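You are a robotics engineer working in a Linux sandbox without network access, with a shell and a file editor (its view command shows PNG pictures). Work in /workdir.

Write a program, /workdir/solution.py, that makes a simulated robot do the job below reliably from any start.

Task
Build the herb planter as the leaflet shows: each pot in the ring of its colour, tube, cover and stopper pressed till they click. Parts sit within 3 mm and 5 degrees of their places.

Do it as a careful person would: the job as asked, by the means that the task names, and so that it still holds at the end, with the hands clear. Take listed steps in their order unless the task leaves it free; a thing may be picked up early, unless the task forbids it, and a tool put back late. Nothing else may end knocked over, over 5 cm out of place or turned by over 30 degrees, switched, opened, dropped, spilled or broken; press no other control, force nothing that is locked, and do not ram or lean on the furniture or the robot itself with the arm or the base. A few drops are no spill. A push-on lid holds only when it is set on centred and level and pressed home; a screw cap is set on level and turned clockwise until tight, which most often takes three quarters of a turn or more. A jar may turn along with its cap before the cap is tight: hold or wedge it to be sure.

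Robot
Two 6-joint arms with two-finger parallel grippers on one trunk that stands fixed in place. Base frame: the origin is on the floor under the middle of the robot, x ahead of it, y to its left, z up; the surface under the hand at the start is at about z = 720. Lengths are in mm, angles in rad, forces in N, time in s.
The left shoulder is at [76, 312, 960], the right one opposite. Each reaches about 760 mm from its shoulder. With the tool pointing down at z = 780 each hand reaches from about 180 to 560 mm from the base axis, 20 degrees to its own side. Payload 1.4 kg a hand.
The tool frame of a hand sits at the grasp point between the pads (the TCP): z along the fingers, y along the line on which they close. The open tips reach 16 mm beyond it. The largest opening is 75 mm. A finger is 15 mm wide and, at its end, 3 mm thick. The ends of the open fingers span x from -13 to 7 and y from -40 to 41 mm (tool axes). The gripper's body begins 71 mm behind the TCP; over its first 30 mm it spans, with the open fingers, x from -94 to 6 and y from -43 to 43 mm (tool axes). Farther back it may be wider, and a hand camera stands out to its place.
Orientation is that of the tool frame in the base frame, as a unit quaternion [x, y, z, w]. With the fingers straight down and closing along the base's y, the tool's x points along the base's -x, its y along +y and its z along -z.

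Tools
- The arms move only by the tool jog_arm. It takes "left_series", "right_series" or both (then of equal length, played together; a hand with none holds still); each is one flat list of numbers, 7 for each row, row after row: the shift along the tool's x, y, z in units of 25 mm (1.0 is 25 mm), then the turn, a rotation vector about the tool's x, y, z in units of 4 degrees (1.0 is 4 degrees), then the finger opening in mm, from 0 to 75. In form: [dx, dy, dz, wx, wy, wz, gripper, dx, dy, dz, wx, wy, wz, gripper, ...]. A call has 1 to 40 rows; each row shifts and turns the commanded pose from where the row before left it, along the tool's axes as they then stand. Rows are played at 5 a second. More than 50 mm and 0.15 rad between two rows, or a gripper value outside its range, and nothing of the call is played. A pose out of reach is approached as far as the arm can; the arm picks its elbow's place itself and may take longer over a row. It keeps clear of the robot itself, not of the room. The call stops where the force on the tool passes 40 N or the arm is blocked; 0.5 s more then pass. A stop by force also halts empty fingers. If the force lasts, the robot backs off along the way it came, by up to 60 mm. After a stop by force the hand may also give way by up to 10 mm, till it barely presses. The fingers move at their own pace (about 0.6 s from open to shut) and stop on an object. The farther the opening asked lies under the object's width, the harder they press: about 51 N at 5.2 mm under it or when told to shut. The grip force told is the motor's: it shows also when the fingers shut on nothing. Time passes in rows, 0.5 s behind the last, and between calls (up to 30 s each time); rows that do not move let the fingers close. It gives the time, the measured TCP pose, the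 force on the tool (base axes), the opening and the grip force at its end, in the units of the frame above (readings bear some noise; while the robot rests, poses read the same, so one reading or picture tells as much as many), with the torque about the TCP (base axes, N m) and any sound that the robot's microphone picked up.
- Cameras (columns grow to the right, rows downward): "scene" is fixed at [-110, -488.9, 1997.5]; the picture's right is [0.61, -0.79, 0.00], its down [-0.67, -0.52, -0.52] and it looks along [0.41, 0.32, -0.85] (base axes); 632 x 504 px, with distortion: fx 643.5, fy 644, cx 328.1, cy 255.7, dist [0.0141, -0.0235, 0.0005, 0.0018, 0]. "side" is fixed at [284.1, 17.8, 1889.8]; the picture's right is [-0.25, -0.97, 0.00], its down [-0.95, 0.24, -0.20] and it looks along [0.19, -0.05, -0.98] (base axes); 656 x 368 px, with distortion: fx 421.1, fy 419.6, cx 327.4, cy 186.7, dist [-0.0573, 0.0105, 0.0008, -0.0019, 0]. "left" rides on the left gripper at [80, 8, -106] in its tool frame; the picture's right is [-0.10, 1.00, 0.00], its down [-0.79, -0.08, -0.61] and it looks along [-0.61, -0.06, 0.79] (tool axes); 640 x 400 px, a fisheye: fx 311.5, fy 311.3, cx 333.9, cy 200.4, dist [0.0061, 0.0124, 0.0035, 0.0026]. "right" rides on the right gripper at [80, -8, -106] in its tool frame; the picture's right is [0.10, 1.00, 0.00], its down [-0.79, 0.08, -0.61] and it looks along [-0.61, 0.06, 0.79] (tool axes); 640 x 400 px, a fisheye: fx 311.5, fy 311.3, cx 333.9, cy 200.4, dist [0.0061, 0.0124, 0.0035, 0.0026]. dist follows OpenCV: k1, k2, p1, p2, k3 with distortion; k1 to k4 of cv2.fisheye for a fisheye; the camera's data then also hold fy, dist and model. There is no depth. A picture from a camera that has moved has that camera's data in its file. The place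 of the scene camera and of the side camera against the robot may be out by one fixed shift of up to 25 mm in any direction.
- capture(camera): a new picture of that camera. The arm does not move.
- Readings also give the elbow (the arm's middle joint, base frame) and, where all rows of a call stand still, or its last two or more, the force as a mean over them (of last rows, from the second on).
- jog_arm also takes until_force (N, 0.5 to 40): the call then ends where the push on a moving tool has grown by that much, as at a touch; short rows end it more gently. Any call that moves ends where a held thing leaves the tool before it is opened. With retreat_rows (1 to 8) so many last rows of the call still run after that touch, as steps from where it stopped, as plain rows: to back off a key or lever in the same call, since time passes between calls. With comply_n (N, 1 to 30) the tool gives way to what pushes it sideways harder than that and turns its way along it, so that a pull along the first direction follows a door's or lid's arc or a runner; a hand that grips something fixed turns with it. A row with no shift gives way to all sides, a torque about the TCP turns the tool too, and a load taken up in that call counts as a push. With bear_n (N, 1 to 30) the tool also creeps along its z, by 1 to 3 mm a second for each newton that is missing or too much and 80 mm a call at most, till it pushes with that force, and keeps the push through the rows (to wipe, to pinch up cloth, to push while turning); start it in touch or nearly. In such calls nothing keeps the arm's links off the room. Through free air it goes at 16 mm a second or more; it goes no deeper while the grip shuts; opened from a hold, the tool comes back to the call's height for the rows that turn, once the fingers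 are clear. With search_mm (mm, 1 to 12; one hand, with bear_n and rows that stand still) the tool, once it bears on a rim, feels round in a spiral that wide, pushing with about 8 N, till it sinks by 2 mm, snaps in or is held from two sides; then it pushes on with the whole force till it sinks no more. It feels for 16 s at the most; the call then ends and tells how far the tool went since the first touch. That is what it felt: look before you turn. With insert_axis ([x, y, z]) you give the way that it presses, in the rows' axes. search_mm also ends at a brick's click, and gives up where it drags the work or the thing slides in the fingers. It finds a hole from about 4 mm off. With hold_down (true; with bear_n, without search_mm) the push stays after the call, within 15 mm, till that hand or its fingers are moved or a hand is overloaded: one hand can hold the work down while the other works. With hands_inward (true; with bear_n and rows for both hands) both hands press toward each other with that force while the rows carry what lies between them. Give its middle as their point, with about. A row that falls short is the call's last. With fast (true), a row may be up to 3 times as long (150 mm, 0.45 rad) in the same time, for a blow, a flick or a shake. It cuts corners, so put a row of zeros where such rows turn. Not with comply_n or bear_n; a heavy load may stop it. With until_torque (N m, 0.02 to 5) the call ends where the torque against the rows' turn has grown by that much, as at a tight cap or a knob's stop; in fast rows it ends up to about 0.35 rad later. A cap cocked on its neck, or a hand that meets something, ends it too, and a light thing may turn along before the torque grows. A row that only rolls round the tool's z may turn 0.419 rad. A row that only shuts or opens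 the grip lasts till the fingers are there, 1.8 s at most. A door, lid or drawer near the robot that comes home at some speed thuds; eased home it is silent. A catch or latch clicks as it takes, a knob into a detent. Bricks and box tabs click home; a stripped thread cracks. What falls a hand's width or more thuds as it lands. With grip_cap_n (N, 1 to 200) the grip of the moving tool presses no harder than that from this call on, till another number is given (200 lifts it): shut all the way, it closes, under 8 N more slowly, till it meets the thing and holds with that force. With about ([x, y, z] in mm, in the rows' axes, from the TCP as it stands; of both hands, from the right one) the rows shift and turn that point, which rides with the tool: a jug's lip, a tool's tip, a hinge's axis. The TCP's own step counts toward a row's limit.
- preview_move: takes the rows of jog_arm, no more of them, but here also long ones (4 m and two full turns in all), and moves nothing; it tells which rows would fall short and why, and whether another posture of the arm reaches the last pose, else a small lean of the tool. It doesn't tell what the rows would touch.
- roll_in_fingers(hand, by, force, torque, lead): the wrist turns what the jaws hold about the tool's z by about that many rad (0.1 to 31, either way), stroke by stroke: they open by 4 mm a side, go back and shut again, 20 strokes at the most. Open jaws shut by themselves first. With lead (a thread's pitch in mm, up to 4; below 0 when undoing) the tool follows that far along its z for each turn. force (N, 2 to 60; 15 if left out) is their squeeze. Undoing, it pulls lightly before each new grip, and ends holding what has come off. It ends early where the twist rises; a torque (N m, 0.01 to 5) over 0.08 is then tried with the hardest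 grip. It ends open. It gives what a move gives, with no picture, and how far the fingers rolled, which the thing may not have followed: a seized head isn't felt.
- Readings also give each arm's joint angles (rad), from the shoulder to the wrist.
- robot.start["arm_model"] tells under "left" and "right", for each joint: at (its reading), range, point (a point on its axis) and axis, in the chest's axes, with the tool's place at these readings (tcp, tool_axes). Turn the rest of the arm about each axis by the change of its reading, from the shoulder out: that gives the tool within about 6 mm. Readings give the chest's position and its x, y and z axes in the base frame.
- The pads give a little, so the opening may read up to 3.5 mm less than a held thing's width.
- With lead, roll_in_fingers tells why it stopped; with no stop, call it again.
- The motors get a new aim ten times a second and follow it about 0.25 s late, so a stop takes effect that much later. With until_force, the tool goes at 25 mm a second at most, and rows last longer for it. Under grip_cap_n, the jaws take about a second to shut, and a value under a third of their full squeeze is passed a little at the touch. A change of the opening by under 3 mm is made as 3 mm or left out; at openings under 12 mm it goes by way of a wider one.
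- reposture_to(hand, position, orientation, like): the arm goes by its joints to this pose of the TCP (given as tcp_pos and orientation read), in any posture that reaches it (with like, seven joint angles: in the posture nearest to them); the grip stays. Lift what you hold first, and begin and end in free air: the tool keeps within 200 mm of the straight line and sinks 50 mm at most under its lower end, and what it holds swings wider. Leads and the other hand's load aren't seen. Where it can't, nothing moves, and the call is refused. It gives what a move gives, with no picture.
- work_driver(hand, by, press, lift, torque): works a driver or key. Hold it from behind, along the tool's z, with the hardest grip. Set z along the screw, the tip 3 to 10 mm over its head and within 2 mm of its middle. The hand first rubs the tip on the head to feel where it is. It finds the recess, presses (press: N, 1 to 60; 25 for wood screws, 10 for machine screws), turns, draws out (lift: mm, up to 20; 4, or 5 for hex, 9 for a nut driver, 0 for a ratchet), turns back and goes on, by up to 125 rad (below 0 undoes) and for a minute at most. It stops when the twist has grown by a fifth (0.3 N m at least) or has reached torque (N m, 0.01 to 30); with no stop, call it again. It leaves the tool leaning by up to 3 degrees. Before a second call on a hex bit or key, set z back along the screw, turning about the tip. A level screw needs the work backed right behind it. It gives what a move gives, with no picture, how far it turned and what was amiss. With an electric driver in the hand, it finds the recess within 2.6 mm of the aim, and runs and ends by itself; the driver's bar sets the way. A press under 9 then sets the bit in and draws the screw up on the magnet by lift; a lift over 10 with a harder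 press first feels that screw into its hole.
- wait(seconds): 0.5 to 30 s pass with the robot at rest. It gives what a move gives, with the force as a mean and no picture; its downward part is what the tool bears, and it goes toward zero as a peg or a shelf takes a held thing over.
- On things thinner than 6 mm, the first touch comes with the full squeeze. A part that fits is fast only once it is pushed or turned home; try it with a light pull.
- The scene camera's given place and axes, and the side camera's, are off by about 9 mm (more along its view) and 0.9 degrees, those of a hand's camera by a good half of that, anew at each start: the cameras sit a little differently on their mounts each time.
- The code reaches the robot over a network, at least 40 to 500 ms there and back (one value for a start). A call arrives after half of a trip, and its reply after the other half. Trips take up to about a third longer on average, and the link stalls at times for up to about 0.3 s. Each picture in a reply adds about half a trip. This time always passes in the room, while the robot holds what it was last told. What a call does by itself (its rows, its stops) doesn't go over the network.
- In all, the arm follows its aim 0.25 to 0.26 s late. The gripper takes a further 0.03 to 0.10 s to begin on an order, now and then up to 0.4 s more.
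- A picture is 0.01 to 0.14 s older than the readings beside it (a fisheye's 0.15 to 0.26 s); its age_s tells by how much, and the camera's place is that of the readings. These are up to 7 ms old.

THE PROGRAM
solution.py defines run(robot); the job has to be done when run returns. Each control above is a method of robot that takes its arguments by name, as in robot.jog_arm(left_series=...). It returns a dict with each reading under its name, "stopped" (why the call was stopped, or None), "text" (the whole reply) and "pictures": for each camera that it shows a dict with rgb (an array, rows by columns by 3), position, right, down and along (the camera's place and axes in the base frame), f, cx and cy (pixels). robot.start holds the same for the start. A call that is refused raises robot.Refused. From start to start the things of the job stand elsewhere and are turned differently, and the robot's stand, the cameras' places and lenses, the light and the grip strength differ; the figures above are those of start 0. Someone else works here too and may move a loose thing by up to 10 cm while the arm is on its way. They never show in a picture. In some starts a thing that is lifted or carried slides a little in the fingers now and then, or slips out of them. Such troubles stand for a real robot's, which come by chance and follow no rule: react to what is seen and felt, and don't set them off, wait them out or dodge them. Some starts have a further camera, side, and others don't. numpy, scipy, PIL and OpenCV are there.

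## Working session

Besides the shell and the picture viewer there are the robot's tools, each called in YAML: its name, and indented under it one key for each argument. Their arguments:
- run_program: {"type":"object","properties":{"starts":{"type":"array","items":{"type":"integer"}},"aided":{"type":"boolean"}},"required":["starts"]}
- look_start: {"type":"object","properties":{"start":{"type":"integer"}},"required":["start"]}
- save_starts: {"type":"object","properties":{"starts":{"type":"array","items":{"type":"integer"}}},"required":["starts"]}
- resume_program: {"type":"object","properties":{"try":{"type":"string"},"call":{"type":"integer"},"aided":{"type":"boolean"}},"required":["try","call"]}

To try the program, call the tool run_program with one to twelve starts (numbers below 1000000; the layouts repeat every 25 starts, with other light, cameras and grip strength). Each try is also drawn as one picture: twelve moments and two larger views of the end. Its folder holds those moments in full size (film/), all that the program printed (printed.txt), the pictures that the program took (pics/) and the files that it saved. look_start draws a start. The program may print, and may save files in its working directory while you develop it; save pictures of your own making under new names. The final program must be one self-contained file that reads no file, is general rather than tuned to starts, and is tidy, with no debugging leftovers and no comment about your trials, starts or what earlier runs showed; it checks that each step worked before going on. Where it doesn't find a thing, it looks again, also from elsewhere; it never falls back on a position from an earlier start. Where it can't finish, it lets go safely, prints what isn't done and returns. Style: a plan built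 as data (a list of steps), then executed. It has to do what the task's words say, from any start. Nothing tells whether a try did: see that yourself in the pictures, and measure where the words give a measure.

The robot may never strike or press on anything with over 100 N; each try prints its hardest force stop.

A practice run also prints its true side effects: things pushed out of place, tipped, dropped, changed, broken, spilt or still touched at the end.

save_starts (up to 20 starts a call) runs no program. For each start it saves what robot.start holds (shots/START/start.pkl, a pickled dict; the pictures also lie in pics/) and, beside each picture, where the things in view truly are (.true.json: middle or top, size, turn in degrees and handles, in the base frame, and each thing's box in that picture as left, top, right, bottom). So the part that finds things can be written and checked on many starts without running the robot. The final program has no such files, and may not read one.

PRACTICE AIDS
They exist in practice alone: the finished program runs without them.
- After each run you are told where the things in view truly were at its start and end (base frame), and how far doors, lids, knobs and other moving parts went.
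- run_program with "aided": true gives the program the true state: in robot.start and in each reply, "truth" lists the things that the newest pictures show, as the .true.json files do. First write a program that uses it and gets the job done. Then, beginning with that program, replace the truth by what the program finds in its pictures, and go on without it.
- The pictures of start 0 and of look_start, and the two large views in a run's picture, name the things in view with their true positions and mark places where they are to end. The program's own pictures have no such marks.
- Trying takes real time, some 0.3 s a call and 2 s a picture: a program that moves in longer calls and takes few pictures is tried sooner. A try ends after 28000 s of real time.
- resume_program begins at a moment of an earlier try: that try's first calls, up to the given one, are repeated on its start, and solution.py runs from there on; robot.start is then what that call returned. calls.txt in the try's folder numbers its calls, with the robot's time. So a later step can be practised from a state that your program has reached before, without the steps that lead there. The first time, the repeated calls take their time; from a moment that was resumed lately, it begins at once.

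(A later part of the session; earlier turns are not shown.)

```bash
cd /workdir; cat src/p5* src/p6*
```

```text
# ------------------------------------------------------------------------------------------ moving the arms

STIFFNESS = np.array([80.0, 80.0, 80.0, 10.0, 10.0, 10.0]) * 1000
FRICTION_LAG = np.array([0.33, 1.25, 0.85, 0.8, 0.62, 0.6]) * DEG
ALL_JOINTS, SIDEWAYS_JOINTS = np.ones(6, bool), np.array([1, 0, 0, 0, 1, 1], bool)


class Trouble(Exception):
    """A step did not go as planned; it may be tried again."""


class Driver:
    """Commands the arms joint by joint, through the robot's rows of tool steps, and keeps the scene's readings."""

    def __init__(self, robot, scene):
        self.robot, self.scene = robot, scene
        self.reply, self.resting = None, True
        self.pressed = None  # the body that a click would come from
        self.balks = {"the other arm": 0, "the robot's body": 0}  # how often the robot has found an arm too near these
        self.leads = {arm: np.array([FRICTION_LAG, -FRICTION_LAG]) for arm in scene.arms}
        self.read(robot.start)
        for arm in scene.arms:
            arm.command, arm.grip = arm.joints, float(np.clip(arm.opening, 0, 75))

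    def read(self, reply):
        self.reply = reply
        for what in self.balks:
            self.balks[what] += "meet " + what in reply.get("text", "")
        if self.pressed and any(sound in str(reply.get("heard")) for sound in ("snap", "click")):
            self.pressed.locked = True
        if reply.get("heard") or reply.get("stopped"):
            trace("heard/stopped", reply.get("heard"), reply.get("stopped"))
        self.restore()

    def restore(self):
        for arm in self.scene.arms:
            self.scene.follow(arm, joints_from_reading(arm.side, self.reply[arm.name + "_joint angles"]))
            arm.opening = float(self.reply[arm.name + "_gripper_width"])

    def rest(self):
        """Wait till the arms have come to a stand."""
        for _ in range(0 if self.resting else 3):
            before = np.array([arm.joints for arm in self.scene.arms])
            self.read(self.robot.wait(seconds=0.6))
            if np.abs(before - [arm.joints for arm in self.scene.arms]).max() < 0.3 * DEG:
                break
        self.resting = True

    def look(self, arm):
        self.restore()
        self.rest()
        return Picture(self.robot.capture(camera=arm.name)["pictures"][arm.name], arm)

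    def send(self, arm, aims, speed=36.0, **options):
        """Command a sequence of joint angles, each in as few rows as the speed (mm a row) allows."""
        path, self.resting = [arm.command], False
        for aim in aims:
            aim, start = np.clip(aim, JOINT_LOW + 0.02, JOINT_HIGH - 0.02), path[-1]
            for count in itertools.count(1):
                points = [start + (aim - start) * i / count for i in range(count + 1)]
                poses = [forward(arm.side, q) for q in points]
                steps = np.array([untwist(inv(a) @ b) for a, b in zip(poses, poses[1:])])
                if max(norm(steps[:, :3]).max() / speed, norm(steps[:, 3:]).max() / min(0.14, speed / 200)) <= 1:
                    break
            path += points[1:]
        for first in range(0, len(path) - 1, 40):
            poses = [forward(arm.side, q) for q in path[first:first + 41]]
            rows = [np.r_[untwist(inv(a) @ b) / np.repeat([25, 4 * DEG], 3), arm.grip] for a, b in zip(poses, poses[1:])]
            self.read(self.robot.jog_arm(**{arm.name + "_series": np.ravel(rows).tolist()}, **options))
            arm.command = path[min(first + 40, len(path) - 1)]
            if self.reply["stopped"] or "out of reach" in self.reply["text"]:
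                self.resume(arm)
                return False
        return True

    def must_send(self, arm, aims, speed=36.0):
        if not self.send(arm, aims, speed):
            raise Trouble(f"the {arm.name} arm was stopped on its way")

    def resume(self, arm):
        """After a call that ended early, command the arm to stay where it is."""
        reply, name = self.reply, arm.name
        try:
            self.read(self.robot.reposture_to(hand=name, position=list(reply[name + "_tcp_pos"]),
                                              orientation=list(reply[name + "_orientation"]),
                                              like=[float(a) for a in reading_from_joints(arm.side, arm.joints)]))
        except self.robot.Refused:
            pass
        arm.command = joints_from_reading(arm.side, reply[name + "_joint angles"])

    def lead(self, arm, motion):
        """The angles by which commands must lie ahead of joints that move in the given directions."""
        forth, back = self.leads[arm]
        return (forth + back) / 2 + (forth - back) / 2 * np.clip(motion / (0.15 * DEG), -1, 1)

    def travel(self, arm, aims, speed=36.0, pause=0):
        """Pass through joint readings, leading each joint by the angle that its friction holds it back."""
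        commands = [aim + self.lead(arm, aim - last) for last, aim in zip([arm.joints, *aims], aims)]
        self.must_send(arm, commands + commands[-1:] * pause, speed)

    def straight(self, arm, start, end, speed=12.0):
        """Move the tool along a line."""
        step = untwist(inv(start) @ end)
        count = int(max(norm(step[:3]) / speed, norm(step[3:]) * 200 / speed)) + 1
        aims = arm.reading_for(np.array([start @ twist(step * (i + 1) / count) for i in range(count)]))
        aims = aims[joint_margin(aims) > 0]
        if len(aims):
            self.travel(arm, list(aims), speed + 15, pause=1)

    def settle(self, arm, target, way, points, tolerance, tries=4, joints=ALL_JOINTS):
        """Bring points of the tool to their places by short run-ups from one side, learning each joint's lead."""
        goal = arm.reading_for(target)
        run_up = goal - arm.reading_for(pose(-8 * way) @ target)
        if np.isnan(run_up).any():
            raise Trouble(f"the {arm.name} arm cannot reach")
        sign = np.where(run_up >= -0.05 * DEG, 1, -1)
        run_up = sign * np.clip(np.abs(run_up), 0.7 * DEG, 3 * DEG)
        moving, side = ALL_JOINTS, ((sign < 0) * 1, np.arange(6))
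        for _ in range(tries):
            back, lead = goal - run_up + self.lead(arm, -sign), self.lead(arm, sign)
            aims = [back, back, goal - run_up / 2 + lead, goal + lead, goal + lead]
            self.must_send(arm, [np.where(moving, aim, arm.command) for aim in aims])
            self.rest()
            error = goal - arm.joints
            lead = lead + 0.55 * np.clip(error, -DEG, DEG) * moving
            self.leads[arm][side] = np.clip(lead, sign * FRICTION_LAG - 1.2 * DEG, sign * FRICTION_LAG + 1.2 * DEG)
            miss = apply(target, points) - apply(forward(arm.side, goal - error * joints + arm.correction), points)
            trace("settle", arm.name, np.degrees(error), miss.ravel()[:3])
            if norm(miss - 0.5 * np.multiply.outer(miss @ way, way)).max() < tolerance and np.abs(error * joints).max() < 0.8 * DEG:
                break
            moving = joints & (np.abs(error) > np.array([0.06, 0.13, 0.15, 0.15, 0.12, 0.2]) * DEG)

    def plunge(self, arm, target, above, below):
        """Come straight down through a pose in one smooth move.  The sideways joints stay as they were lined up."""
        aims = arm.reading_for(np.array([shift(z=z) @ target for z in np.linspace(above, -below, int(above + below) // 6)]))
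        if np.isnan(aims).any():
            raise Trouble(f"the {arm.name} arm cannot reach")
        motion = aims[-1] - aims[0]
        commands = [aims[0] + self.lead(arm, -motion)] * 2 + [aim + self.lead(arm, motion) for aim in [*aims, aims[-1]]]
        self.must_send(arm, [np.where(SIDEWAYS_JOINTS, arm.command, command) for command in commands])
        self.rest()

    def push(self, arm, target, force=(0, 0, 0), point=(0, 0, 0)):
        """Command a pose plus the joint deflections that give a force (base axes) at a point of the tool."""
        wrench = np.r_[force, np.cross(apply(arm.tool, point), force)]
        aim = arm.reading_for(target) + joint_twists(arm.side, arm.joints).T @ wrench / STIFFNESS
        if np.isnan(aim).any():
            raise Trouble(f"the {arm.name} arm cannot reach")
        self.travel(arm, [aim], speed=8, pause=1)
        self.rest()

    def relax(self, arm):
        """Let the arm stay where it is without pushing or pulling."""
        self.send(arm, [arm.joints + self.lead(arm, 0)], speed=12)

    def set_grip(self, arm, opening, force=200.0):
        arm.grip = float(np.clip(opening, 0, 75))
        self.send(arm, [arm.command] * (7 if force < 200 else 4), grip_cap_n=force)


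# ------------------------------------------------------------------------------------- choosing grasps and paths

PAD = np.array([-1.5, 0.0, 10.5])
SPINS = np.array([turn(Z, a) for a in np.arange(0, 360, 15) * DEG])
FINGER_POINTS = {side: shape.surface(7) for side, shape in FINGERS.items()}
HAND_POINTS = np.vstack([PALM.surface(19), CAMERA_MOUNT.surface(19)])
PLATFORM = Shape([box((-200, 164), (-430, 430), (790, 860))]
                 + [apply(shift(60, 300 * side), frustum(850, 64, 1007, 64, 12)) for side in SIDE.values()])
# Spheres (x, y, z, radius) in the tool's frame that the robot keeps off its platform.
BUMPERS = np.array([(84, 0, -120, 15), (-42, 0, -178, 32), (-42, 0, -215, 32), (-11, 0, -5, 33), (-83, 53, -60, 12),
                    (-83, -53, -60, 12), (-19, 28, -48, 39), (-19, -28, -48, 39)], float)
SPINE = box((-44,), (0,), (-235, -200, -165, -130))
RAISE = np.array([0, -1, 0, 1, 0, 0])
HOME = ((270, 330, 960), 0, 0)
MEETINGS = np.array([pose(point) @ attitude for attitude in
                     [tool_pose((0, 0, 0), heading * DEG, lean * DEG) @ spin
                      for heading in range(-120, 121, 30) for lean in (15, 35, 55, 75) for spin in SPINS[::2]]
                     for point in box((350, 420, 490), (-110, -20, 70, 160), (850, 910, 970))])

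# tool: its pose in the part's frame; width: of the part there; opening: with which the fingers come;
# cost: how much less it is liked than the best.
Grasp = namedtuple("Grasp", "tool width opening cost")
# A grasp as an arm can use it, with the tool's pose in the base frame.
Choice = namedtuple("Choice", "rating arm grasp tool")


def grasp_at(point, heading, lean, width, cost=0.0):
    return Grasp(tool_pose(point, heading * DEG, lean * DEG) @ pose(-PAD), width, min(75.0, width + 18), cost)


def end_grasps(height, width):
    """From above a round part, as it goes into its seat."""
    return [grasp_at((0, 0, height), 0, lean, width, abs(lean - 3) / 50) for lean in (-10, 0, 8, 16, 24, 32, 40, 48, 56)]


def side_grasps(*places):
    """Across a round part at each (height, width), as it is taken while it lies."""
    return [grasp_at((0, 0, height), 0, 90 * end + lean, width, abs(lean - 10) / 100 + 0.1 * i)
            for i, (height, width) in enumerate(places) for end in (1, -1) for lean in (-12, 0, 12, 24, 36, 48)]


def lengthwise_grasps(length):
    """From end to end of a short round part."""
    return [Grasp(shift(z=length / 2) @ turn(X, np.pi / 2) @ pose(-PAD), length, length + 18, 0.6)]


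def wall_grasps(places, width):
    """Astride a wall at each (point, direction of the wall in degrees, cost)."""
    return [grasp_at(point, heading + flip, lean, width, cost + abs(lean) / 120)
            for point, heading, cost in places for flip in (0, 180) for lean in (-12, 0, 12, 24, 36)]


def station(arm, point, heading, lean):
    """A tool pose given for the left arm (angles in degrees), mirrored for the right one."""
    return tool_pose(np.multiply(point, (1, arm.side, 1)), arm.side * heading * DEG, lean * DEG)


def narrowed(grasps, slack, cost=0.0):
    return [grasp._replace(opening=grasp.width + slack, cost=grasp.cost + cost) for grasp in grasps]


def skewed(grasps):
    """Grasps that come at a lying part askew; it turns as the fingers close."""
    return [Grasp(pose(pad) @ turn(X, angle * DEG) @ pose(-pad) @ grasp.tool, grasp.width, min(75.0, grasp.width + extra), cost)
            for grasp in grasps for pad in [apply(grasp.tool, PAD)] for side in (1, -1)
            for angle, extra, cost in ((20 * side, 19, grasp.cost), (38 * side, 30, grasp.cost + 1))]


def shallower(grasps, mm):
    return [grasp._replace(tool=grasp.tool @ shift(z=-mm)) for grasp in grasps]


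class Planner:
    """Rates tool poses by the room round the gripper and in the joints, and finds clear paths."""

    def __init__(self, scene, balks):
        self.scene, self.balks = scene, balks

    def carried(self, arm):
        return [body for body in self.scene.known() if body.parent is arm]

    def obstacles(self, arm=None, without=()):
        things = [(body.shape.padded if body.rolls else body.shape, self.scene.where(body)) for body in self.scene.known()
                  if body not in without and (arm is None or body.parent is not arm)]
        for other in self.scene.arms:
            if arm is not None and other is not arm and other not in without:
                links = link_frames(other.side, other.joints + other.correction)
                things += self.gripper(other.tool, other.opening) + [(FOREARM, links[2]), (WRIST, links[3])]
        return things

    @staticmethod
    def gripper(tool, opening):
        return [(PALM, tool), (CAMERA_MOUNT, tool)] + [(shape, tool @ shift(y=side * opening / 2))
                                                       for side, shape in FINGERS.items()]

    @staticmethod
    def gaps(poses, points, obstacles, floor=True, far=40.0):
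        """For each pose, how far the points that ride on it are from the obstacles and the table."""
        world = carry(poses, points)
        gap = np.minimum(far, world[..., 2] - TABLE) if floor else np.full(world.shape[:2], far)
        for shape, T in obstacles:
            local = apply(inv(T), world)
            near = np.all((local > shape.corners.min(0) - far) & (local < shape.corners.max(0) + far), -1)
            if near.any():
                gap[near] = np.minimum(gap[near], shape.distance(local[near]))
        return gap.min(1)

    def room(self, tools, opening, obstacles, far=20.0, floor=True):
        """Room round the gripper; the coarsely known body of the hand needs more than the fingers."""
        fingers = np.vstack([points + Y * side * opening / 2 for side, points in FINGER_POINTS.items()])
        room = np.minimum(self.gaps(tools, fingers, obstacles, floor, far), self.gaps(tools, HAND_POINTS, obstacles, floor, far + 6) - 6)
        if floor:
            off_platform = (PLATFORM.distance(carry(tools, BUMPERS[:, :3])) - BUMPERS[:, 3]).min(1)
            room = np.minimum(room, off_platform - 10 * (1 + self.balks["the robot's body"]))
        return room

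    def rate(self, arm, tools, opening, obstacles, ways, needed=1.0):
        """From 0 to 2 for tool poses that can be taken and left by the ways (poses to apply); -inf for the others."""
        stages = [tools] + [way(tools) for way in ways]
        margin = np.min([joint_margin(arm.reading_for(stage)) for stage in stages], 0)
        good = np.flatnonzero(margin > 0.07)
        rating = np.full(len(tools), -np.inf)
        if len(good):
            room = np.min([self.room(stage[good], opening, obstacles, 8.0) for stage in
                           [tools] + [(tools + stage) / 2 for stage in stages[1:]] + stages[1:]], 0)
            ease = ramp(margin[good], 0, 0.45) - stretch(arm.reading_for(tools[good]))
            rating[good] = np.where(room > needed, ramp(room, 0, 8) + ease, -np.inf)
        return rating

    def path(self, arm, goal):
        """Joint readings that lead to a goal, round or over the things in the way; None if there is no clear path."""
        obstacles = self.obstacles(arm)
        load = [apply(body.local, body.shape.points) for body in self.carried(arm)]

        def gaps(qs):
            tools = np.array([forward(arm.side, q + arm.correction) for q in qs])
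            return tools, np.min([self.room(tools, max(arm.opening, arm.grip), obstacles, 28.0)]
                                 + [self.gaps(tools, points, obstacles + [(PLATFORM, np.eye(4))], far=28.0) for points in load], 0)

        ends, end_gaps = gaps([arm.joints, goal])

        def shortfall(a, b):
            tools, gap = gaps(np.linspace(a, b, int(np.abs(b - a).max() / 0.05) + 2))
            wanted = end_gaps + 0.2 * norm(tools[:, None, :3, 3] - ends[:, :3, 3]) - 2
            return max(0, (np.minimum(25, wanted.min(1)) - gap).max())

        def detours(q, tool):
            options = [q] + [np.clip(q + RAISE * angle, JOINT_LOW + 0.1, JOINT_HIGH - 0.1) for angle in (0.12, 0.25, 0.42)]
            options += [arm.reading_for(tool @ shift(z=-mm)) for mm in (70, 150)]
            return [(option, shortfall(q, option)) for option in options if option is q or joint_margin(option) > 0.05]

        if shortfall(arm.joints, goal) == 0:
            return [goal]
        best, home = (np.inf, None), arm.reading_for(station(arm, *HOME))
        pairs = sorted(itertools.product(detours(arm.joints, ends[0]), detours(goal, ends[1])),
                       key=lambda pair: norm(pair[0][0] - arm.joints) + norm(pair[1][0] - goal))
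        for via, ((up, first), (down, last)) in itertools.product(([], [home]), pairs):
            if max(first, last) < best[0]:
                stations = [up, *via, down]
                worst = max(first, last, *(shortfall(a, b) for a, b in zip(stations, stations[1:])))
                if worst < best[0]:
                    best = (worst, stations[up is arm.joints:] + [goal] * (down is not goal))
                if worst == 0:
                    break
        return best[1] if best[0] < 12 else None

    @staticmethod
    def spacing(tools, other):
        """How far the wrist is from that of the other hand, at each of some tool poses."""
        return norm(carry(tools, SPINE)[:, :, None] - apply(other, SPINE)).min((1, 2))

    def path_to_view(self, arm, point, distance, used, target, others, slant):
        """A path to where the hand camera has a point in the clear part of its picture; None if there is none.

        The view should differ from the used ones and the tool lean by about the slant (degrees).  It keeps away from
        the other hand at each of its poses, others.
        """
        mount, spacing = arm.camera.local[:3, 3], 148 + 15 * self.balks["the other arm"]
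        options = box(np.arange(-180, 180, 15), (-15, 0, 12, 25, 40, 55), distance + np.array([0, 45, 90]), (0, -0.5, 0.5))
        tools = np.array([tool_pose(point, heading * DEG, lean * DEG) @ pose(-unit([-0.37, aside, 0.93]) * d - mount)
                          for heading, lean, d, aside in options])
        readings = arm.reading_for(tools)
        good = np.flatnonzero((joint_margin(readings) > 0.15) & (tools[:, 2, 3] > TABLE + 95)
                              & np.all([self.spacing(tools, other) > spacing for other in others], 0))
        if not len(good):
            return None
        hands = [piece for other in others for piece in self.gripper(other, 75)]
        _, lean, d, aside = options[good].T
        cost = (d - distance) / 90 + np.abs(lean - slant) / 40 + 1.5 * np.abs(aside) + 0.3 * np.abs(readings[good] - arm.joints).max(1)
        for earlier in used:
            cost += 2 * ramp(-norm(tools[good, :3, 0] - earlier[:3, 0]), -1.1, 0)
        eyes = tools[good, :3, :3] @ mount + tools[good, :3, 3]
        for shape, T in self.obstacles(arm, [target]) + hands:
            if shape.distance(apply(inv(T), point + 8 * Z)) > 0:
                cost += 1.5 * (shape.first_hit(apply(inv(T), point + 8 * Z), apply(inv(T), eyes)) < 1)
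        order = good[np.argsort(cost)]
        clear = (i for some in np.array_split(order, 1 + len(order) // 40)
                 for i in some[self.room(tools[some], 75, self.obstacles(arm) + hands, 30.0) > 25])
        return next(filter(None, (self.path(arm, readings[i]) for i in itertools.islice(clear, 5))), None)

    def meeting(self, body, giver, held, taker, grasps):
        """Where and how a round part can go from hand to hand: (rating, the giver's tool, the taker's Choice) or None.

        held is the giver's grasp; grasps are those that the taker can go on with.
        """
        pairs, spacing = [], 120 + 25 * self.balks["the other arm"]
        for grasp in grasps:
            tools = SPINS @ grasp.tool
            coming = np.min([self.room(tools @ shift(z=-mm), grasp.opening, self.gripper(held.tool, held.width + 6), floor=False)
                             for mm in (0, 25, 55)], 0)
            leaving = np.min([self.room(np.linalg.inv(tools) @ held.tool @ shift(z=-mm), held.width + 12,
                                        self.gripper(np.eye(4), grasp.width), floor=False) for mm in (0, 20, 50)], 0)
            eyes = tools[:, :3, :3] @ taker.camera.local[:3, 3] + tools[:, :3, 3]
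            hidden = sum(np.isfinite(shape.first_hit(apply(inv(T), body.shape.centre), apply(inv(T), eyes)))
                         for shape, T in self.gripper(held.tool, held.width + 4))
            room = np.minimum(coming, leaving)
            pairs += [(min(r, 10) / 6 - grasp.cost - 0.7 * h, grasp, tool) for r, h, tool in zip(room, hidden, tools) if r > 2.5]
        obstacles = self.obstacles(None, [body])
        offered = MEETINGS[joint_margin(giver.reading_for(MEETINGS)) > 0.2]
        offered = offered[joint_margin(giver.reading_for(offered @ shift(z=-50))) > 0.1]
        options = []
        for worth, grasp, tool in sorted(pairs, key=lambda pair: -pair[0])[:24]:
            taking = offered @ inv(held.tool) @ tool
            readings = np.array([giver.reading_for(offered), taker.reading_for(taking), taker.reading_for(taking @ shift(z=-60))])
            margin = joint_margin(readings).min(0)
            wrists = [T[:, :3, 3] - 166 * T[:, :3, 2] - 44 * T[:, :3, 0] for T in (offered, taking)]
            apart = taker.side * (wrists[1][:, 1] - wrists[0][:, 1])
            looking_down = -(taking[:, :3, :3] @ taker.camera.local[:3, 2])[:, 2]
            rating = (worth + ramp(margin, 0.1, 0.5) + 1.5 * ramp(apart, 120, 260) + ramp(looking_down, 0, 0.8)
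                      - 3 * stretch(readings).max(0) - (offered[:, 2, 3] - TABLE) / 200)
            rating[(margin < 0.12) | (apart < spacing)] = -np.inf
            options += [(rating[i], offered[i], Choice(0, taker, grasp, taking[i]))
                        for i in np.argsort(-rating)[:12] if rating[i] > -np.inf]
        for rating, offer, choice in sorted(options, key=lambda option: -option[0])[:150]:
            tools = np.array([offer, offer @ shift(z=-50), choice.tool, choice.tool @ shift(z=-60)])
            load = self.gaps((offer @ inv(held.tool))[None], body.shape.points, obstacles)
            if min(self.room(tools, 75, obstacles, 35.0).min(), load[0]) > 25:
                return rating, offer, choice
        return None
```

```bash
cd /workdir; cat src/p7* src/p9*
```

```text
# ------------------------------------------------------------------------------------ looking, taking, letting go

# Places (x, y, z), headings and leans (degrees) from which the left camera sees its half of the table.
SURVEY = (((300, 300, 930), 0, -10), ((420, 220, 900), -80, 0), ((420, 380, 900), 80, 0), ((450, 300, 890), 0, 10),
          ((330, 130, 920), -35, 0))
WIDER_SURVEY = (((520, 150, 930), -110, 10), ((560, 330, 940), 20, 35), ((380, 480, 930), 120, 0), ((400, 40, 960), 30, 5),
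                ((260, 200, 930), -100, 0), ((520, 60, 960), -30, 40))


def backed_off(mm):
    return lambda tools: tools @ shift(z=-mm)


def raised(mm):
    return lambda tools: shift(z=mm) @ tools


class Hands:
    """What the two arms can do with any thing."""

    def __init__(self, robot, bodies):
        self.arms = [Arm("right"), Arm("left")]
        self.scene = Scene(self.arms, bodies)
        self.driver = Driver(robot, self.scene)
        self.planner = Planner(self.scene, self.driver.balks)
        self.grasps, self.squeezes = {}, {}
        self.picture = self.taker = None
        self.front = np.inf  # the table is known to reach this near

    def other(self, arm):
        return self.arms[arm is self.arms[0]]

    def move(self, arm, tool):
        goal = arm.reading_for(tool)
        path = self.planner.path(arm, goal) if joint_margin(goal) > 0 else None
        if path is None:
            raise Trouble(f"the {arm.name} arm has no clear path")
        self.driver.travel(arm, path)

    def park(self, arm):
        home = station(arm, *HOME)
        if norm(arm.tool[:3, 3] - home[:3, 3]) > 40:
            self.move(arm, home)

    # ---- looking

    def observe(self, arm, *wanted):
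        """Take a picture and follow all that it shows; tells how well the first wanted thing is seen, from 0 to 1."""
        self.picture = picture = self.driver.look(arm)
        marks = {}
        for body in sorted((body for body in self.scene.known() if not body.fixed), key=lambda body: body not in wanted):
            marks[body] = self.scene.track(picture, body)
            if marks[body] is not None:
                body.misses = 0 if marks[body] else body.misses + 1
        for body in marks:
            if body.locked and marks[body]:
                body.parent.misses = 0
        trace("observe", arm.name, {b.name: m and round(float(m), 2) for b, m in marks.items() if m is not None or b in wanted})
        return marks.get(wanted[0]) or 0

    def sweep(self, arm, stations):
        self.park(self.other(arm))
        arm.grip = arm.grip if arm in self.grasps else 75.0
        pictures = []
        for place in stations:
            goal = arm.reading_for(station(arm, *place))
            path = self.planner.path(arm, goal) if joint_margin(goal) > 0.05 else None
            if path:
                self.driver.travel(arm, path)
                pictures.append(self.driver.look(arm))
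        return pictures

    def search(self, pictures, body, area=AREA):
        score = self.scene.search(pictures, body, area)
        self.driver.restore()
        body.misses *= not score
        trace("search", body.name, score, score and self.scene.where(body)[:3, 2:].T.ravel())
        return score

    def view(self, arm, body, point, distance, used, others=None, slant=0):
        """Bring a camera to where it sees a point of a body well; False if there is no such place."""
        others = [self.other(arm).tool] if others is None else others
        path = self.planner.path_to_view(arm, point, distance, used, body, others, slant)
        if path:
            self.driver.travel(arm, path)
        return bool(path)

    def locate(self, body):
        """Make sure of a thing's pose from several sides; if it isn't there, look round for it in ever wider circles."""
        arms, pictures, marks, score = sorted(self.arms, key=lambda arm: arm in self.grasps), [], [], 0
        if body.placed:
            centre = apply(self.scene.where(body), body.shape.centre)
            arms.sort(key=lambda arm: -arm.side * centre[1] + 2000 * (arm in self.grasps) - 900 * (arm is self.taker))
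            self.taker = None
            for arm in arms:
                used = []
                if len(marks) < 3:
                    self.park(self.other(arm))
                while len(marks) < 3 and self.view(arm, body, centre, 170 + body.shape.radius / 2, used):
                    used.append(arm.tool)
                    marks.append(self.observe(arm, body))
                    pictures.append(self.picture)
                    if sum(mark > (SURE if body.round and not body.parent else 0) for mark in marks) == 2:
                        return
            if body.parent and any(marks):
                body.misses = 0
                return
            score = self.search(pictures, body, centre[:2, None] + [-150, 150])
        for stations, arm in itertools.product((SURVEY, WIDER_SURVEY), arms):
            if score < (CONVINCING if body.round else 0.2):
                pictures += self.sweep(arm, stations)
                score = self.search(pictures, body)
        if not score and not (any(marks) and not body.misses):
            raise Trouble(f"the {body.name} is not to be seen")

    # ---- taking

    def choices(self, arm, body, where, grasps, ways, without=(), needed=1.0):
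        """The grasps, in all their spins, that an arm can use on a body at a pose; the best first."""
        if body.round and abs(where[2, 2]) < 0.7:
            where = where @ turn(Z, np.arctan2(where[2, 1], where[2, 0]))
        spins = SPINS if body.round else np.eye(4)[None]
        obstacles = self.planner.obstacles(arm, [body, self.other(arm), *without])
        found = []
        for grasp in grasps:
            tools = where @ spins @ grasp.tool
            tools = tools[np.abs(tools[:, 2, 1]) < 0.72]
            if len(tools):
                ratings = self.planner.rate(arm, tools, grasp.opening, obstacles, ways, needed)
                found += [Choice(rating - grasp.cost - 2 * abs(tool[2, 1]), arm, grasp, tool)
                          for rating, tool in zip(ratings, tools) if rating > -np.inf]
        return sorted(found, key=lambda choice: -choice.rating)

    def pick_choices(self, arm, body, grasps, without=()):
        """How a body can be picked up: with the fingers wide open or, where there is no room for that, less so."""
        where = self.scene.where(body)
        cramped = narrowed(shallower(grasps, 2.5), 8, 1.5) if abs(where[2, 2]) < 0.7 else []
        return self.choices(arm, body, where, grasps + narrowed(grasps, 10, 0.9) + cramped, (backed_off(55), raised(60)), without)

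    def place_choices(self, arm, body, where, rise, grasps=None):
        """How a body can be brought down to a pose: by some grasps, or as it is held now."""
        if grasps is None:
            held = self.grasps[arm]._replace(tool=inv(body.local))
            return self.choices(arm, body, where, narrowed([held], 6), (backed_off(20), raised(rise - 5)), needed=-0.5)
        return self.choices(arm, body, where, narrowed(grasps, 7), (backed_off(35), raised(rise + 5)), needed=2.0)

    def approach(self, body, choice):
        """Bring the open fingers round a body by sight."""
        arm, grasp, scene, driver = choice.arm, choice.grasp, self.scene, self.driver
        planned = choice.tool @ inv(grasp.tool)

        def target():
            now = scene.where(body)
            if norm(now[:3, 3] - planned[:3, 3]) > 25 or angle_between(now[:3, 2], planned[:3, 2]) > 20 * DEG:
                raise Trouble(f"the {body.name} has moved")
            return (spun_like(now, planned) if body.round else now) @ grasp.tool

        arm.grip, self.taker = grasp.opening, arm
        self.move(arm, target() @ shift(z=-55))
        if not self.observe(arm, body):
            raise Trouble(f"the {body.name} is not before the fingers")
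        driver.straight(arm, arm.tool, target() @ shift(z=-28))
        if not self.observe(arm, body) and body.misses:
            raise Trouble(f"the {body.name} is not before the fingers")
        room = self.planner.room(target()[None], grasp.opening, self.planner.obstacles(arm, [body]), floor=False)[0]
        # Lining up takes some room sideways; where there is little, it is done before the fingers reach the body.
        aloof = 22 * (body.parent in self.arms or min(room, (grasp.opening - grasp.width) / 2) < 6.5)
        lag = np.zeros(3)
        for _ in range(3):
            driver.straight(arm, arm.tool, target() @ shift(z=-8 - aloof))
            driver.settle(arm, target() @ shift(z=-aloof), target()[:3, 2], PAD, 1.6)
            if aloof:
                driver.straight(arm, arm.tool, target() @ pose(lag), speed=8)
                driver.rest()
                trace("descent", apply(inv(arm.tool) @ target(), PAD) - PAD)
                lag += 0.6 * np.clip(apply(inv(arm.tool) @ target(), PAD) - PAD, -4, 4)
            if not self.observe(arm, body) and body.misses:
                raise Trouble(f"the {body.name} is not between the fingers")
            miss = apply(inv(arm.tool) @ target(), PAD) - PAD
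            trace("take miss", body.name, miss, aloof, "room %.1f" % room)
            if np.all(np.abs(miss) < (2, 2.5, 2)):
                break
        self.taker = None

    def take(self, body, choice, squeeze):
        """Go to a body and close the fingers on it."""
        arm, grasp, scene, driver = choice.arm, choice.grasp, self.scene, self.driver
        self.approach(body, choice)
        driver.set_grip(arm, 0, squeeze)
        trace("gripped", arm.opening, driver.reply[arm.name + "_grip_force"])
        if not max(1.5, grasp.width - 5) < arm.opening < (grasp.width + grasp.opening) / 2:
            driver.set_grip(arm, grasp.opening)
            raise Trouble(f"the grip on the {body.name} failed")
        scene.attach(body, arm, (1, 3, 1), (4, 2, 4))
        scene.expect(body, inv(grasp.tool), PAD, (30, 0.3, 30), (1.5, 60, 1.5))
        self.grasps[arm], self.squeezes[body] = grasp, squeeze

    def lift(self, arm, mm):
        self.driver.straight(arm, arm.tool, shift(z=mm) @ arm.tool)

    def holds(self, arm):
        return arm in self.grasps and arm.opening > max(1.5, self.grasps[arm].width - 7)

    def check_hold(self, arm, body, *others):
        """Look at a body in the fingers, where it may have slid."""
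        self.scene.loosen(body, body.freedom(1))
        seen = self.observe(arm, body, *others)
        trace("in hand", body.name, seen, untwist(self.grasps[arm].tool @ (spun_like(body.local, inv(self.grasps[arm].tool)) if body.round else body.local)))
        if not self.holds(arm):
            raise Trouble(f"the {body.name} has left the fingers")
        return seen

    def hand_over(self, body, grasps):
        """Pass a held body to the other hand, which takes it by one of the grasps; False if they cannot meet."""
        giver = body.parent
        taker = self.other(giver)
        held = self.grasps[giver]._replace(tool=inv(body.local))
        found = self.planner.meeting(body, giver, held, taker, grasps)
        if found is None:
            return False
        _, offer, choice = found
        trace("meeting", found[0], offer[:3].T.ravel(), choice.tool[:3].T.ravel())
        self.park(taker)
        self.move(giver, offer)
        self.check_hold(giver, body)
        self.take(body, choice._replace(tool=giver.tool @ inv(offer) @ choice.tool), self.squeezes[body])
        self.release(giver, body, (12,))
        self.park(giver)
        self.check_hold(taker, body)
        return True

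    # ---- letting go

    def release(self, arm, body, slacks=(20, 13, 7)):
        """Open the fingers as far as there is room and draw them back."""
        width, obstacles = self.grasps.pop(arm).width, self.planner.obstacles(arm, [body])
        slack = next((slack for slack in slacks if self.planner.room(arm.tool[None], width + slack, obstacles)[0] > 2), slacks[-1])
        self.driver.relax(arm)
        self.driver.set_grip(arm, width + slack)
        self.scene.strain(arm)
        self.driver.straight(arm, arm.tool, arm.tool @ shift(z=-50))

    def set_down(self, arm, body, where):
        """Lower a held body till it rests at about the given pose."""
        planned = self.place_choices(arm, body, where, 45)
        if not planned:
            raise Trouble(f"the {body.name} cannot be set down there")
        where = planned[0].tool @ body.local

        def tool(height):
            return shift(z=height) @ where @ inv(body.local)

        self.move(arm, tool(45))
        self.check_hold(arm, body)
        self.driver.straight(arm, arm.tool, tool(12))
        self.driver.straight(arm, tool(12), tool(-5), speed=5)
        self.driver.rest()
        self.scene.lay(body, where, 5)
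        self.release(arm, body)

    def free_spots(self, body, attitude, near, keep_clear=()):
        """Poses in which a body with an attitude rests clear of all else on the table or a board, the nearest first."""
        scene = self.scene
        attitude = pose(-apply(attitude, body.shape.centre)) @ attitude
        points = apply(attitude, body.shape.points)
        obstacles = [(other.shape, scene.where(other)) for other in scene.known()
                     if other is not body and "board" not in other.name] + list(keep_clear)
        spots = box(np.arange(self.front + 45, 590, 15), np.arange(-500, 340, 15), (0,))
        for spot in spots[np.argsort(norm(spots[:, :2] - near[:2]))]:
            support = scene.ground(spot + frustum(0, 32, 0, 0, 8))[0]
            if np.ptp(support) == 0 and scene.ground(points + spot)[0].max() <= support[0] < TABLE + 20:
                where = pose(spot + Z * (support[0] - points[:, 2].min())) @ attitude
                if self.planner.gaps(where[None], body.shape.points, obstacles, False)[0] > (25 if body.round else 8):
                    yield where

    def put_down(self, arm, keep_clear=()):
        """Set what a hand holds down on a free spot: upright if it can stand so, else in any way that it can rest."""
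        body = self.planner.carried(arm)[0]
        for rest, yaws in body.shape.rests[body.shape.topples:]:
            spots = [itertools.islice(self.free_spots(body, turn(Z, yaw) @ rest, np.array([400, 260 * arm.side]), keep_clear), 0, 240, 12)
                     for yaw in yaws[::1 + len(yaws) // 8] if rest[2, 2] > -0.9]
            for where in itertools.chain.from_iterable(itertools.zip_longest(*spots)):
                if where is not None and self.place_choices(arm, body, where, 45):
                    self.park(self.other(arm))
                    self.set_down(arm, body, where)
                    return
        raise Trouble(f"there is no place to put the {body.name} down")

    def note_loss(self, arm, body):
        """A body has fallen out of a hand; it will be looked for below it."""
        scene = self.scene
        del self.grasps[arm]
        where = scene.where(body)
        point = apply(where, body.shape.centre)
        rest = spun_like(body.shape.rests[0][0], where)
        scene.lay(body, pose((*point[:2], scene.ground(point[None])[0][0])) @ rest, 10)
        body.misses = 1
        self.driver.set_grip(arm, 30)

# ------------------------------------------------------------------------------------------------- the plan

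Step = namedtuple("Step", "title action arguments")
ATTEMPTS = 8
PLAN = [
    Step("find the things", Job.survey, ()),
    Step("draw the planter near", Job.draw_planter, ()),
    Step("lay the deck into the planter", Job.fit, ("deck",)),
    Step("press the stopper in", Job.fit, ("stopper",)),
    Step("press the tube in", Job.fit, ("tube",)),
    Step("stand the float in the tube", Job.fit, ("float",)),
    Step("press the cover on", Job.fit, ("cover",)),
    Step("set the orange pot in its ring", Job.fit, ("orange pot",)),
    Step("set the purple pot in its ring", Job.fit, ("purple pot",)),
    Step("set the yellow pot in its ring", Job.fit, ("yellow pot",)),
    Step("check that the deck still lies flat", Job.check_deck, ()),
    Step("check that the pots still sit", Job.check_pots, ()),
]
LAST_STEP = Step("take the hands away", Job.clear_away, ())


def carry_out(job, step):
    """Do a step, trying again after trouble; tells whether it got done."""
    for attempt in range(ATTEMPTS):
        try:
            if attempt:
                job.recover()
            step.action(job, *step.arguments)
            trace("DONE", step.title)
            return True
        except Exception as trouble:
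            trace("TROUBLE", step.title, trouble, "" if isinstance(trouble, Trouble) else _tb.format_exc())
            print(f"{step.title}: {trouble}")
    return False


def run(robot):
    job, steps = Job(robot), list(PLAN)
    while steps and carry_out(job, steps[0]):
        steps.pop(0)
    if not carry_out(job, LAST_STEP):
        steps.append(LAST_STEP)
    print("Not done: " + "; ".join(step.title for step in steps) if steps else "The planter is built.")
```

```bash
cd /workdir; sed -n 1,280p src/p8*
```

```text
# ------------------------------------------------------------------------------------------------- the job

# host, seat: the part's place.  entry: how far above it the part begins to go in.  tips: its points that go in first.
# tight: it has little play there.  clicks: it has to be pressed home.  spare: how far above its seat it may be let go of.
# squeeze: N.  grasps: to put it in with; other_grasps: only to pick it up with.
Part = namedtuple("Part", "host seat entry tips tight clicks spare squeeze grasps other_grasps")
ORIGIN = np.zeros((1, 3))
PARTS = {
    "deck": Part("planter", shift(z=PLANTER_HEIGHT + DECK_THICKNESS - DECK_LIP), DECK_LIP,
                 box((-118, 118), (-51, 51), (-DECK_THICKNESS,)), True, False, 2, 200,
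                 wall_grasps([((x, 47, 14), 0, abs(x - 5) / 40) for x in (5, -20, 30)], 14)
                 + wall_grasps([((-14.5, -16, -6.5), 90, 2)], 24), []),
    "stopper": Part("deck", shift(*STOPPER_HOLE, -9.3), 9.3, ORIGIN, True, True, 0, 200, end_grasps(19.5, 27),
                    side_grasps((15, 27)) + lengthwise_grasps(23)),
    "tube": Part("deck", shift(*TUBE_HOLE, -60), 60, ORIGIN, True, True, 0, 200, end_grasps(70, 32),
                 side_grasps((35, 26), (22, 26), (46, 26), (10, 26))),
    "float": Part("tube", shift(z=4), 82, ORIGIN, True, False, 7, 200, end_grasps(92.5, 14), side_grasps((20, 17))),
    "cover": Part("tube", shift(z=75), 11, ORIGIN, True, True, 0, 200, end_grasps(33, 34), side_grasps((14, 34), (22, 34))),
    **{colour + " pot": Part("deck", shift(*ring, -42), 42, ORIGIN, False, False, 2, 35, end_grasps(52.5, 54),
                             side_grasps((28, 43.5), (51, 54))) for colour, ring in RINGS.items()},
}
PLANTER_GRASPS = wall_grasps([((x, s * 55, 54), 0, abs(x) / 150) for x in (-70, 0, 70) for s in (1, -1)]
                             + [((s * 122, y, 54), 90, 0.6) for y in (-30, 0, 30) for s in (1, -1)], 6)
# Where fingertips can bear on a part that stands in its seat: on the tube's collar, on the others' tops.
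PRESSES = {"stopper": narrowed(end_grasps(31, 0)[:5], 0), "tube": end_grasps(82.5, 26)[:5], "cover": narrowed(end_grasps(57, 0)[:5], 0)}
HOVER, GUIDING_FORCE, GRIPPED_FORCE, PRESS_FORCES = 20, 12, 24, (12, 20, 28, 35, 48)
Misfit = namedtuple("Misfit", "aside up angle")


def things():
    return [
        Body("pot board", board_shape(), ((330, 640), (50, 450)), slack=0.8, fixed=True, floor=TABLE, top=TABLE + 10),
        Body("parts board", board_shape(), ((330, 640), (-600, -150)), slack=0.8, fixed=True, floor=TABLE, top=TABLE + 10),
        Body("planter", planter_shape(), slack=0.7, floor=TABLE),
        Body("cups", cups_shape(), fixed=True),
        Body("deck", deck_shape()),
        *(Body(colour + " pot", pot_shape(colour), slack=0.4) for colour in RINGS),
        Body("float", float_shape(), slack=0.3),
        Body("cover", cover_shape()),
        Body("tube", tube_shape(), ((250, 705), (-650, -130))),
        Body("stopper", stopper_shape()),
    ]


def between(start, end, count):
    """Poses along a straight slide on the table."""
    angle = wrap(yaw_of(end) - yaw_of(start))
    return np.array([pose(start[:3, 3] + (end - start)[:3, 3] * t, rot(Z * angle * t) @ start[:3, :3])
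                     for t in np.linspace(0, 1, count)])


class Job(Hands):
    def __init__(self, robot):
        super().__init__(robot, things())

    def survey(self):
        scene, pictures = self.scene, []
        for arm in self.arms:
            views = self.sweep(arm, SURVEY)
            if not sum(scene.calibrate(picture) for picture in views):
                raise Trouble(f"the {arm.name} camera does not see its fingers")
            self.driver.restore()
            pictures += views
        self.sketch_boards(pictures)
        loose = [body for body in scene.bodies.values() if not body.fixed]
        for body in loose:
            self.search(pictures, body, body.area)
        self.sketch_boards(pictures)
        for body in loose:
            if not body.placed:
                self.locate(body)
        fronts = [apply(body.local, body.shape.corners)[:, 0].min() for body in scene.known() if "board" in body.name]
        self.front = max(fronts, default=scene["planter"].local[0, 3] - 215) - 45

    def sketch_boards(self, pictures):
        for name, side in (("pot board", 1), ("parts board", -1)):
            self.scene.sketch([picture for picture in pictures if picture.arm.side == side], self.scene[name])
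        self.scene.put(self.scene["cups"], self.scene["parts board"], np.eye(4), 0)
        self.driver.restore()

    def align_board(self):
        """While the float stands in its holder, it tells where the parts board is better than the board's own edges do."""
        board, marker = self.scene["parts board"], self.scene["float"]
        if board.placed and marker.placed and not marker.parent and marker.local[2, 2] > 0.98:
            miss = marker.local[:3, 3] - apply(board.local, FLOAT_HOLDER)
            board.local = pose(miss * [1, 1, 0] * (norm(miss) < 35)) @ board.local

    def locate(self, body):
        super().locate(body)
        self.align_board()

    # ---- bringing the planter within easy reach

    def berth(self):
        """The best place near the robot to slide the planter to, and the loose things that are in the way there."""
        scene, planter = self.scene, self.scene["planter"]
        start = scene.where(planter)
        others = [body for body in scene.known() if body is not planter and body.parent not in self.arms]
        rim = planter.shape.points[planter.shape.points[:, 2] < 45]
        options = []
        for yaw, x, y in itertools.product((-90 * DEG, yaw_of(start)), (375, 395, 415, 440), range(-130, 110, 12)):
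            goal = pose((x, y, TABLE), rot(Z * yaw))
            if apply(goal, planter.shape.corners)[:, 0].min() > self.front:
                cost = (x - 375) / 50 + abs(y + 10) / 200 + 0.3 * abs(wrap(yaw - yaw_of(start))) + 0.5 * abs(wrap(yaw + 90 * DEG))
                options.append((cost, goal))
        best = (np.inf, None, [])
        for cost, goal in sorted(options, key=lambda option: option[0]):
            if cost > best[0]:
                break
            blockers = []
            for body in others:
                gaps = self.planner.gaps(between(start, goal, 9), rim, [(body.shape, scene.where(body))], False, 50.0)
                if body.fixed:
                    cost += 0.05 * max(0, 15 - gaps[1:].min()) + 100 * (gaps[1:].min() < min(2, gaps[0] - 1))
                elif gaps[1:].min() < min(6, gaps[0] - 1) or gaps[-1] < 6:
                    cost += 3
                    blockers.append(body)
                else:
                    cost += (50 - gaps[-1]) / 60 + 0.05 * max(0, 15 - gaps[1:].min())
            best = min(best, (cost, goal, blockers), key=lambda option: option[0])
        trace("berth", best[0], start[:3, 3], yaw_of(start) / DEG, best[1][:3, 3], yaw_of(best[1]) / DEG, [b.name for b in best[2]])
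        return best[1:]

    def set_aside(self, body, keep_clear):
        """Put a thing down, as it lies, on the nearest free spot that is clear of some further obstacles."""
        self.locate(body)
        start, picks = self.scene.where(body), self.picks(body)[:12]
        for where in itertools.islice(self.free_spots(body, start, apply(start, body.shape.centre), keep_clear), 60):
            for choice in picks:
                if self.place_choices(choice.arm, body, where, 45, [choice.grasp]):
                    self.pick_up(body, choice)
                    self.set_down(choice.arm, body, where)
                    self.locate(body)
                    return
        raise Trouble(f"there is no room to set the {body.name} aside")

    def planter_pick(self, arms, goal):
        """The best way for one of some arms to take the planter and slide it to a goal; or None."""
        planter, options = self.scene["planter"], []
        track = between(self.scene.where(planter), goal, 4)[1:]
        for arm in arms:
            obstacles = self.planner.obstacles(arm, [planter, self.scene["deck"], self.other(arm)])
            for choice in self.pick_choices(arm, planter, PLANTER_GRASPS):
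                rating = self.planner.rate(arm, track @ choice.grasp.tool, 20, obstacles, [backed_off(50)]).min()
                options += [choice._replace(rating=choice.rating + rating)] * int(rating > -np.inf)
        return max(options, key=lambda option: option.rating, default=None)

    def lift_deck_clear(self, goal):
        """Hold the deck out of the way, if the other hand can slide the planter meanwhile."""
        deck = self.scene["deck"]
        self.locate(deck)
        for choice in self.picks(deck):
            if self.planter_pick([self.other(choice.arm)], goal):
                self.pick_up(deck, choice)
                return True
        return False

    def slide_planter(self, choice, goal):
        scene, planter, arm = self.scene, self.scene["planter"], choice.arm
        self.park(self.other(arm))
        self.take(planter, choice, 200)
        try:
            aims = arm.reading_for(between(scene.where(planter), goal, 16)[1:] @ inv(planter.local))
            self.driver.travel(arm, list(aims[joint_margin(aims) > 0]), speed=14, pause=2)
        finally:
            self.driver.rest()
            scene.lay(planter, levelled(scene.where(planter), TABLE), 8)
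            self.release(arm, planter)

    def draw_planter(self):
        scene, planter, deck = self.scene, self.scene["planter"], self.scene["deck"]
        for _ in range(8):
            for body in scene.known():
                if body.parent in self.arms and body is not deck:
                    self.put_down(body.parent)
                if body.misses and not body.parent and body is not planter:
                    self.locate(body)
            self.locate(planter)
            start = scene.where(planter)
            if apply(start, planter.shape.corners)[:, 0].max() < 505 and abs(start[1, 3] + 10) < 140:
                return
            goal, blockers = self.berth()
            way = [(planter.shape, T) for T in between(start, goal, 16)]
            choice = self.planter_pick([arm for arm in self.arms if arm not in self.grasps], goal)
            if blockers:
                if blockers != [deck] or not self.lift_deck_clear(goal):
                    self.set_aside(min(blockers, key=lambda body: body is deck), way)
            elif choice:
                self.slide_planter(choice, goal)
            elif self.grasps:
                self.put_down(deck.parent, way)
            else:
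                raise Trouble("the planter cannot be gripped")
        raise Trouble("the planter does not come near")

    # ---- fetching the parts

    def seat(self, body):
        part = PARTS[body.name]
        return self.scene.where(self.scene[part.host]) @ part.seat

    def misfit(self, body):
        """How far a part's tips are from their places, sideways and upward, and by which angle it is off."""
        off, tips = inv(self.seat(body)) @ self.scene.where(body), PARTS[body.name].tips
        miss = apply(off, tips) - tips
        angle = angle_between(off[:3, 2], Z) if body.round else norm(untwist(off)[3:])
        return Misfit(norm(miss[:, :2]).max(), miss[:, 2].max(), angle)

    def sits(self, body):
        """Whether a part is down in its seat, which then leaves it next to no play sideways."""
        if PARTS[body.name].clicks or not body.placed or body.misses:
            return body.locked
        aside, up, angle = self.misfit(body)
        if body.round:
            return -6 < up < 3.5 and aside < 6 and angle < 5 * DEG
        return abs(up) < 4.5 and angle < 6 * DEG and aside < 25

    def depth(self, body):
        """How far a part has gone into its seat; 0 if it is elsewhere."""
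        aside, up, angle = self.misfit(body)
        return max(0, PARTS[body.name].entry - up) if aside < 10 and up > -15 and angle < 15 * DEG else 0

    def seatings(self, arm, body, grasps=None):
        """How an arm can put a part in."""
        part = PARTS[body.name]
        return self.place_choices(arm, body, self.seat(body) @ shift(z=part.spare), part.entry + 30 - part.spare, grasps)

    def usable(self, arm, body):
        """The grasps by which an arm can put a part in, each costing the more the less easily it does so."""
        return [grasp._replace(cost=2 - choice.rating) for grasp in PARTS[body.name].grasps
                for choice in self.seatings(arm, body, [grasp])[:1]]

    def pick_up(self, body, choice):
        part = PARTS[body.name]
        self.park(self.other(choice.arm))
        self.take(body, choice, part.squeeze)
        self.lift(choice.arm, 50 + self.depth(body))
        if not self.check_hold(choice.arm, body):
            self.park(choice.arm)
            self.check_hold(choice.arm, body)

    def picks(self, body, without=()):
        """All the ways in which a free hand can pick a part up, the best first."""
        part = PARTS[body.name]
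        return sorted((choice for arm in self.arms if arm not in self.grasps
                       for choice in self.pick_choices(arm, body, part.other_grasps + part.grasps, without)),
                      key=lambda choice: -choice.rating)

    def best_pick(self, body, usable, without=()):
        """The best way to pick a part up so that an arm holds it by a grasp usable to it, at once or after changing hands."""
        direct = [choice for arm in self.arms for choice in self.pick_choices(arm, body, usable[arm], without)]
        options = sorted(direct, key=lambda choice: -choice.rating)[:1]
        if body.round and not (options and options[0].rating > 0):
            tried = set()
            for choice in self.picks(body, without):
                taker = self.other(choice.arm)
                if len(tried) < (6 if options else 16) and (choice.arm, id(choice.grasp.tool)) not in tried and usable[taker]:
                    tried.add((choice.arm, id(choice.grasp.tool)))
                    found = self.planner.meeting(body, choice.arm, choice.grasp, taker, usable[taker])
                    trace("option", choice.arm.name, round(choice.rating, 2), choice.grasp.tool[:3, 2:].T.ravel(), found and round(found[0], 2))
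                    if found:
                        options.append(choice._replace(rating=choice.rating + found[0] - 5))
        return max(options, key=lambda option: option.rating, default=None)

    def any_pick(self, body, needed, without=()):
        """A way to pick a part up only to put it down in a better place, with so much room; or None."""
        part = PARTS[body.name]
        grasps = part.grasps + part.other_grasps + skewed(part.other_grasps)
        grasps += [grasp._replace(opening=grasp.opening - 8, cost=grasp.cost + 1) for grasp in shallower(grasps, 3)]
        picks = [choice for arm in self.arms for choice in
                 self.choices(arm, body, self.scene.where(body), grasps, (backed_off(55), raised(40)), without, needed)]
        return max(picks, key=lambda choice: choice.rating, default=None)

    def stand_aside(self, body):
        """Take a lying part away and stand it up, so that it cannot roll; False if it cannot be gripped."""
        self.locate(body)
        choice = self.best_pick(body, {arm: PARTS[body.name].grasps for arm in self.arms}) or self.any_pick(body, 1)
        if choice is None:
            return False
        self.pick_up(body, choice)
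```

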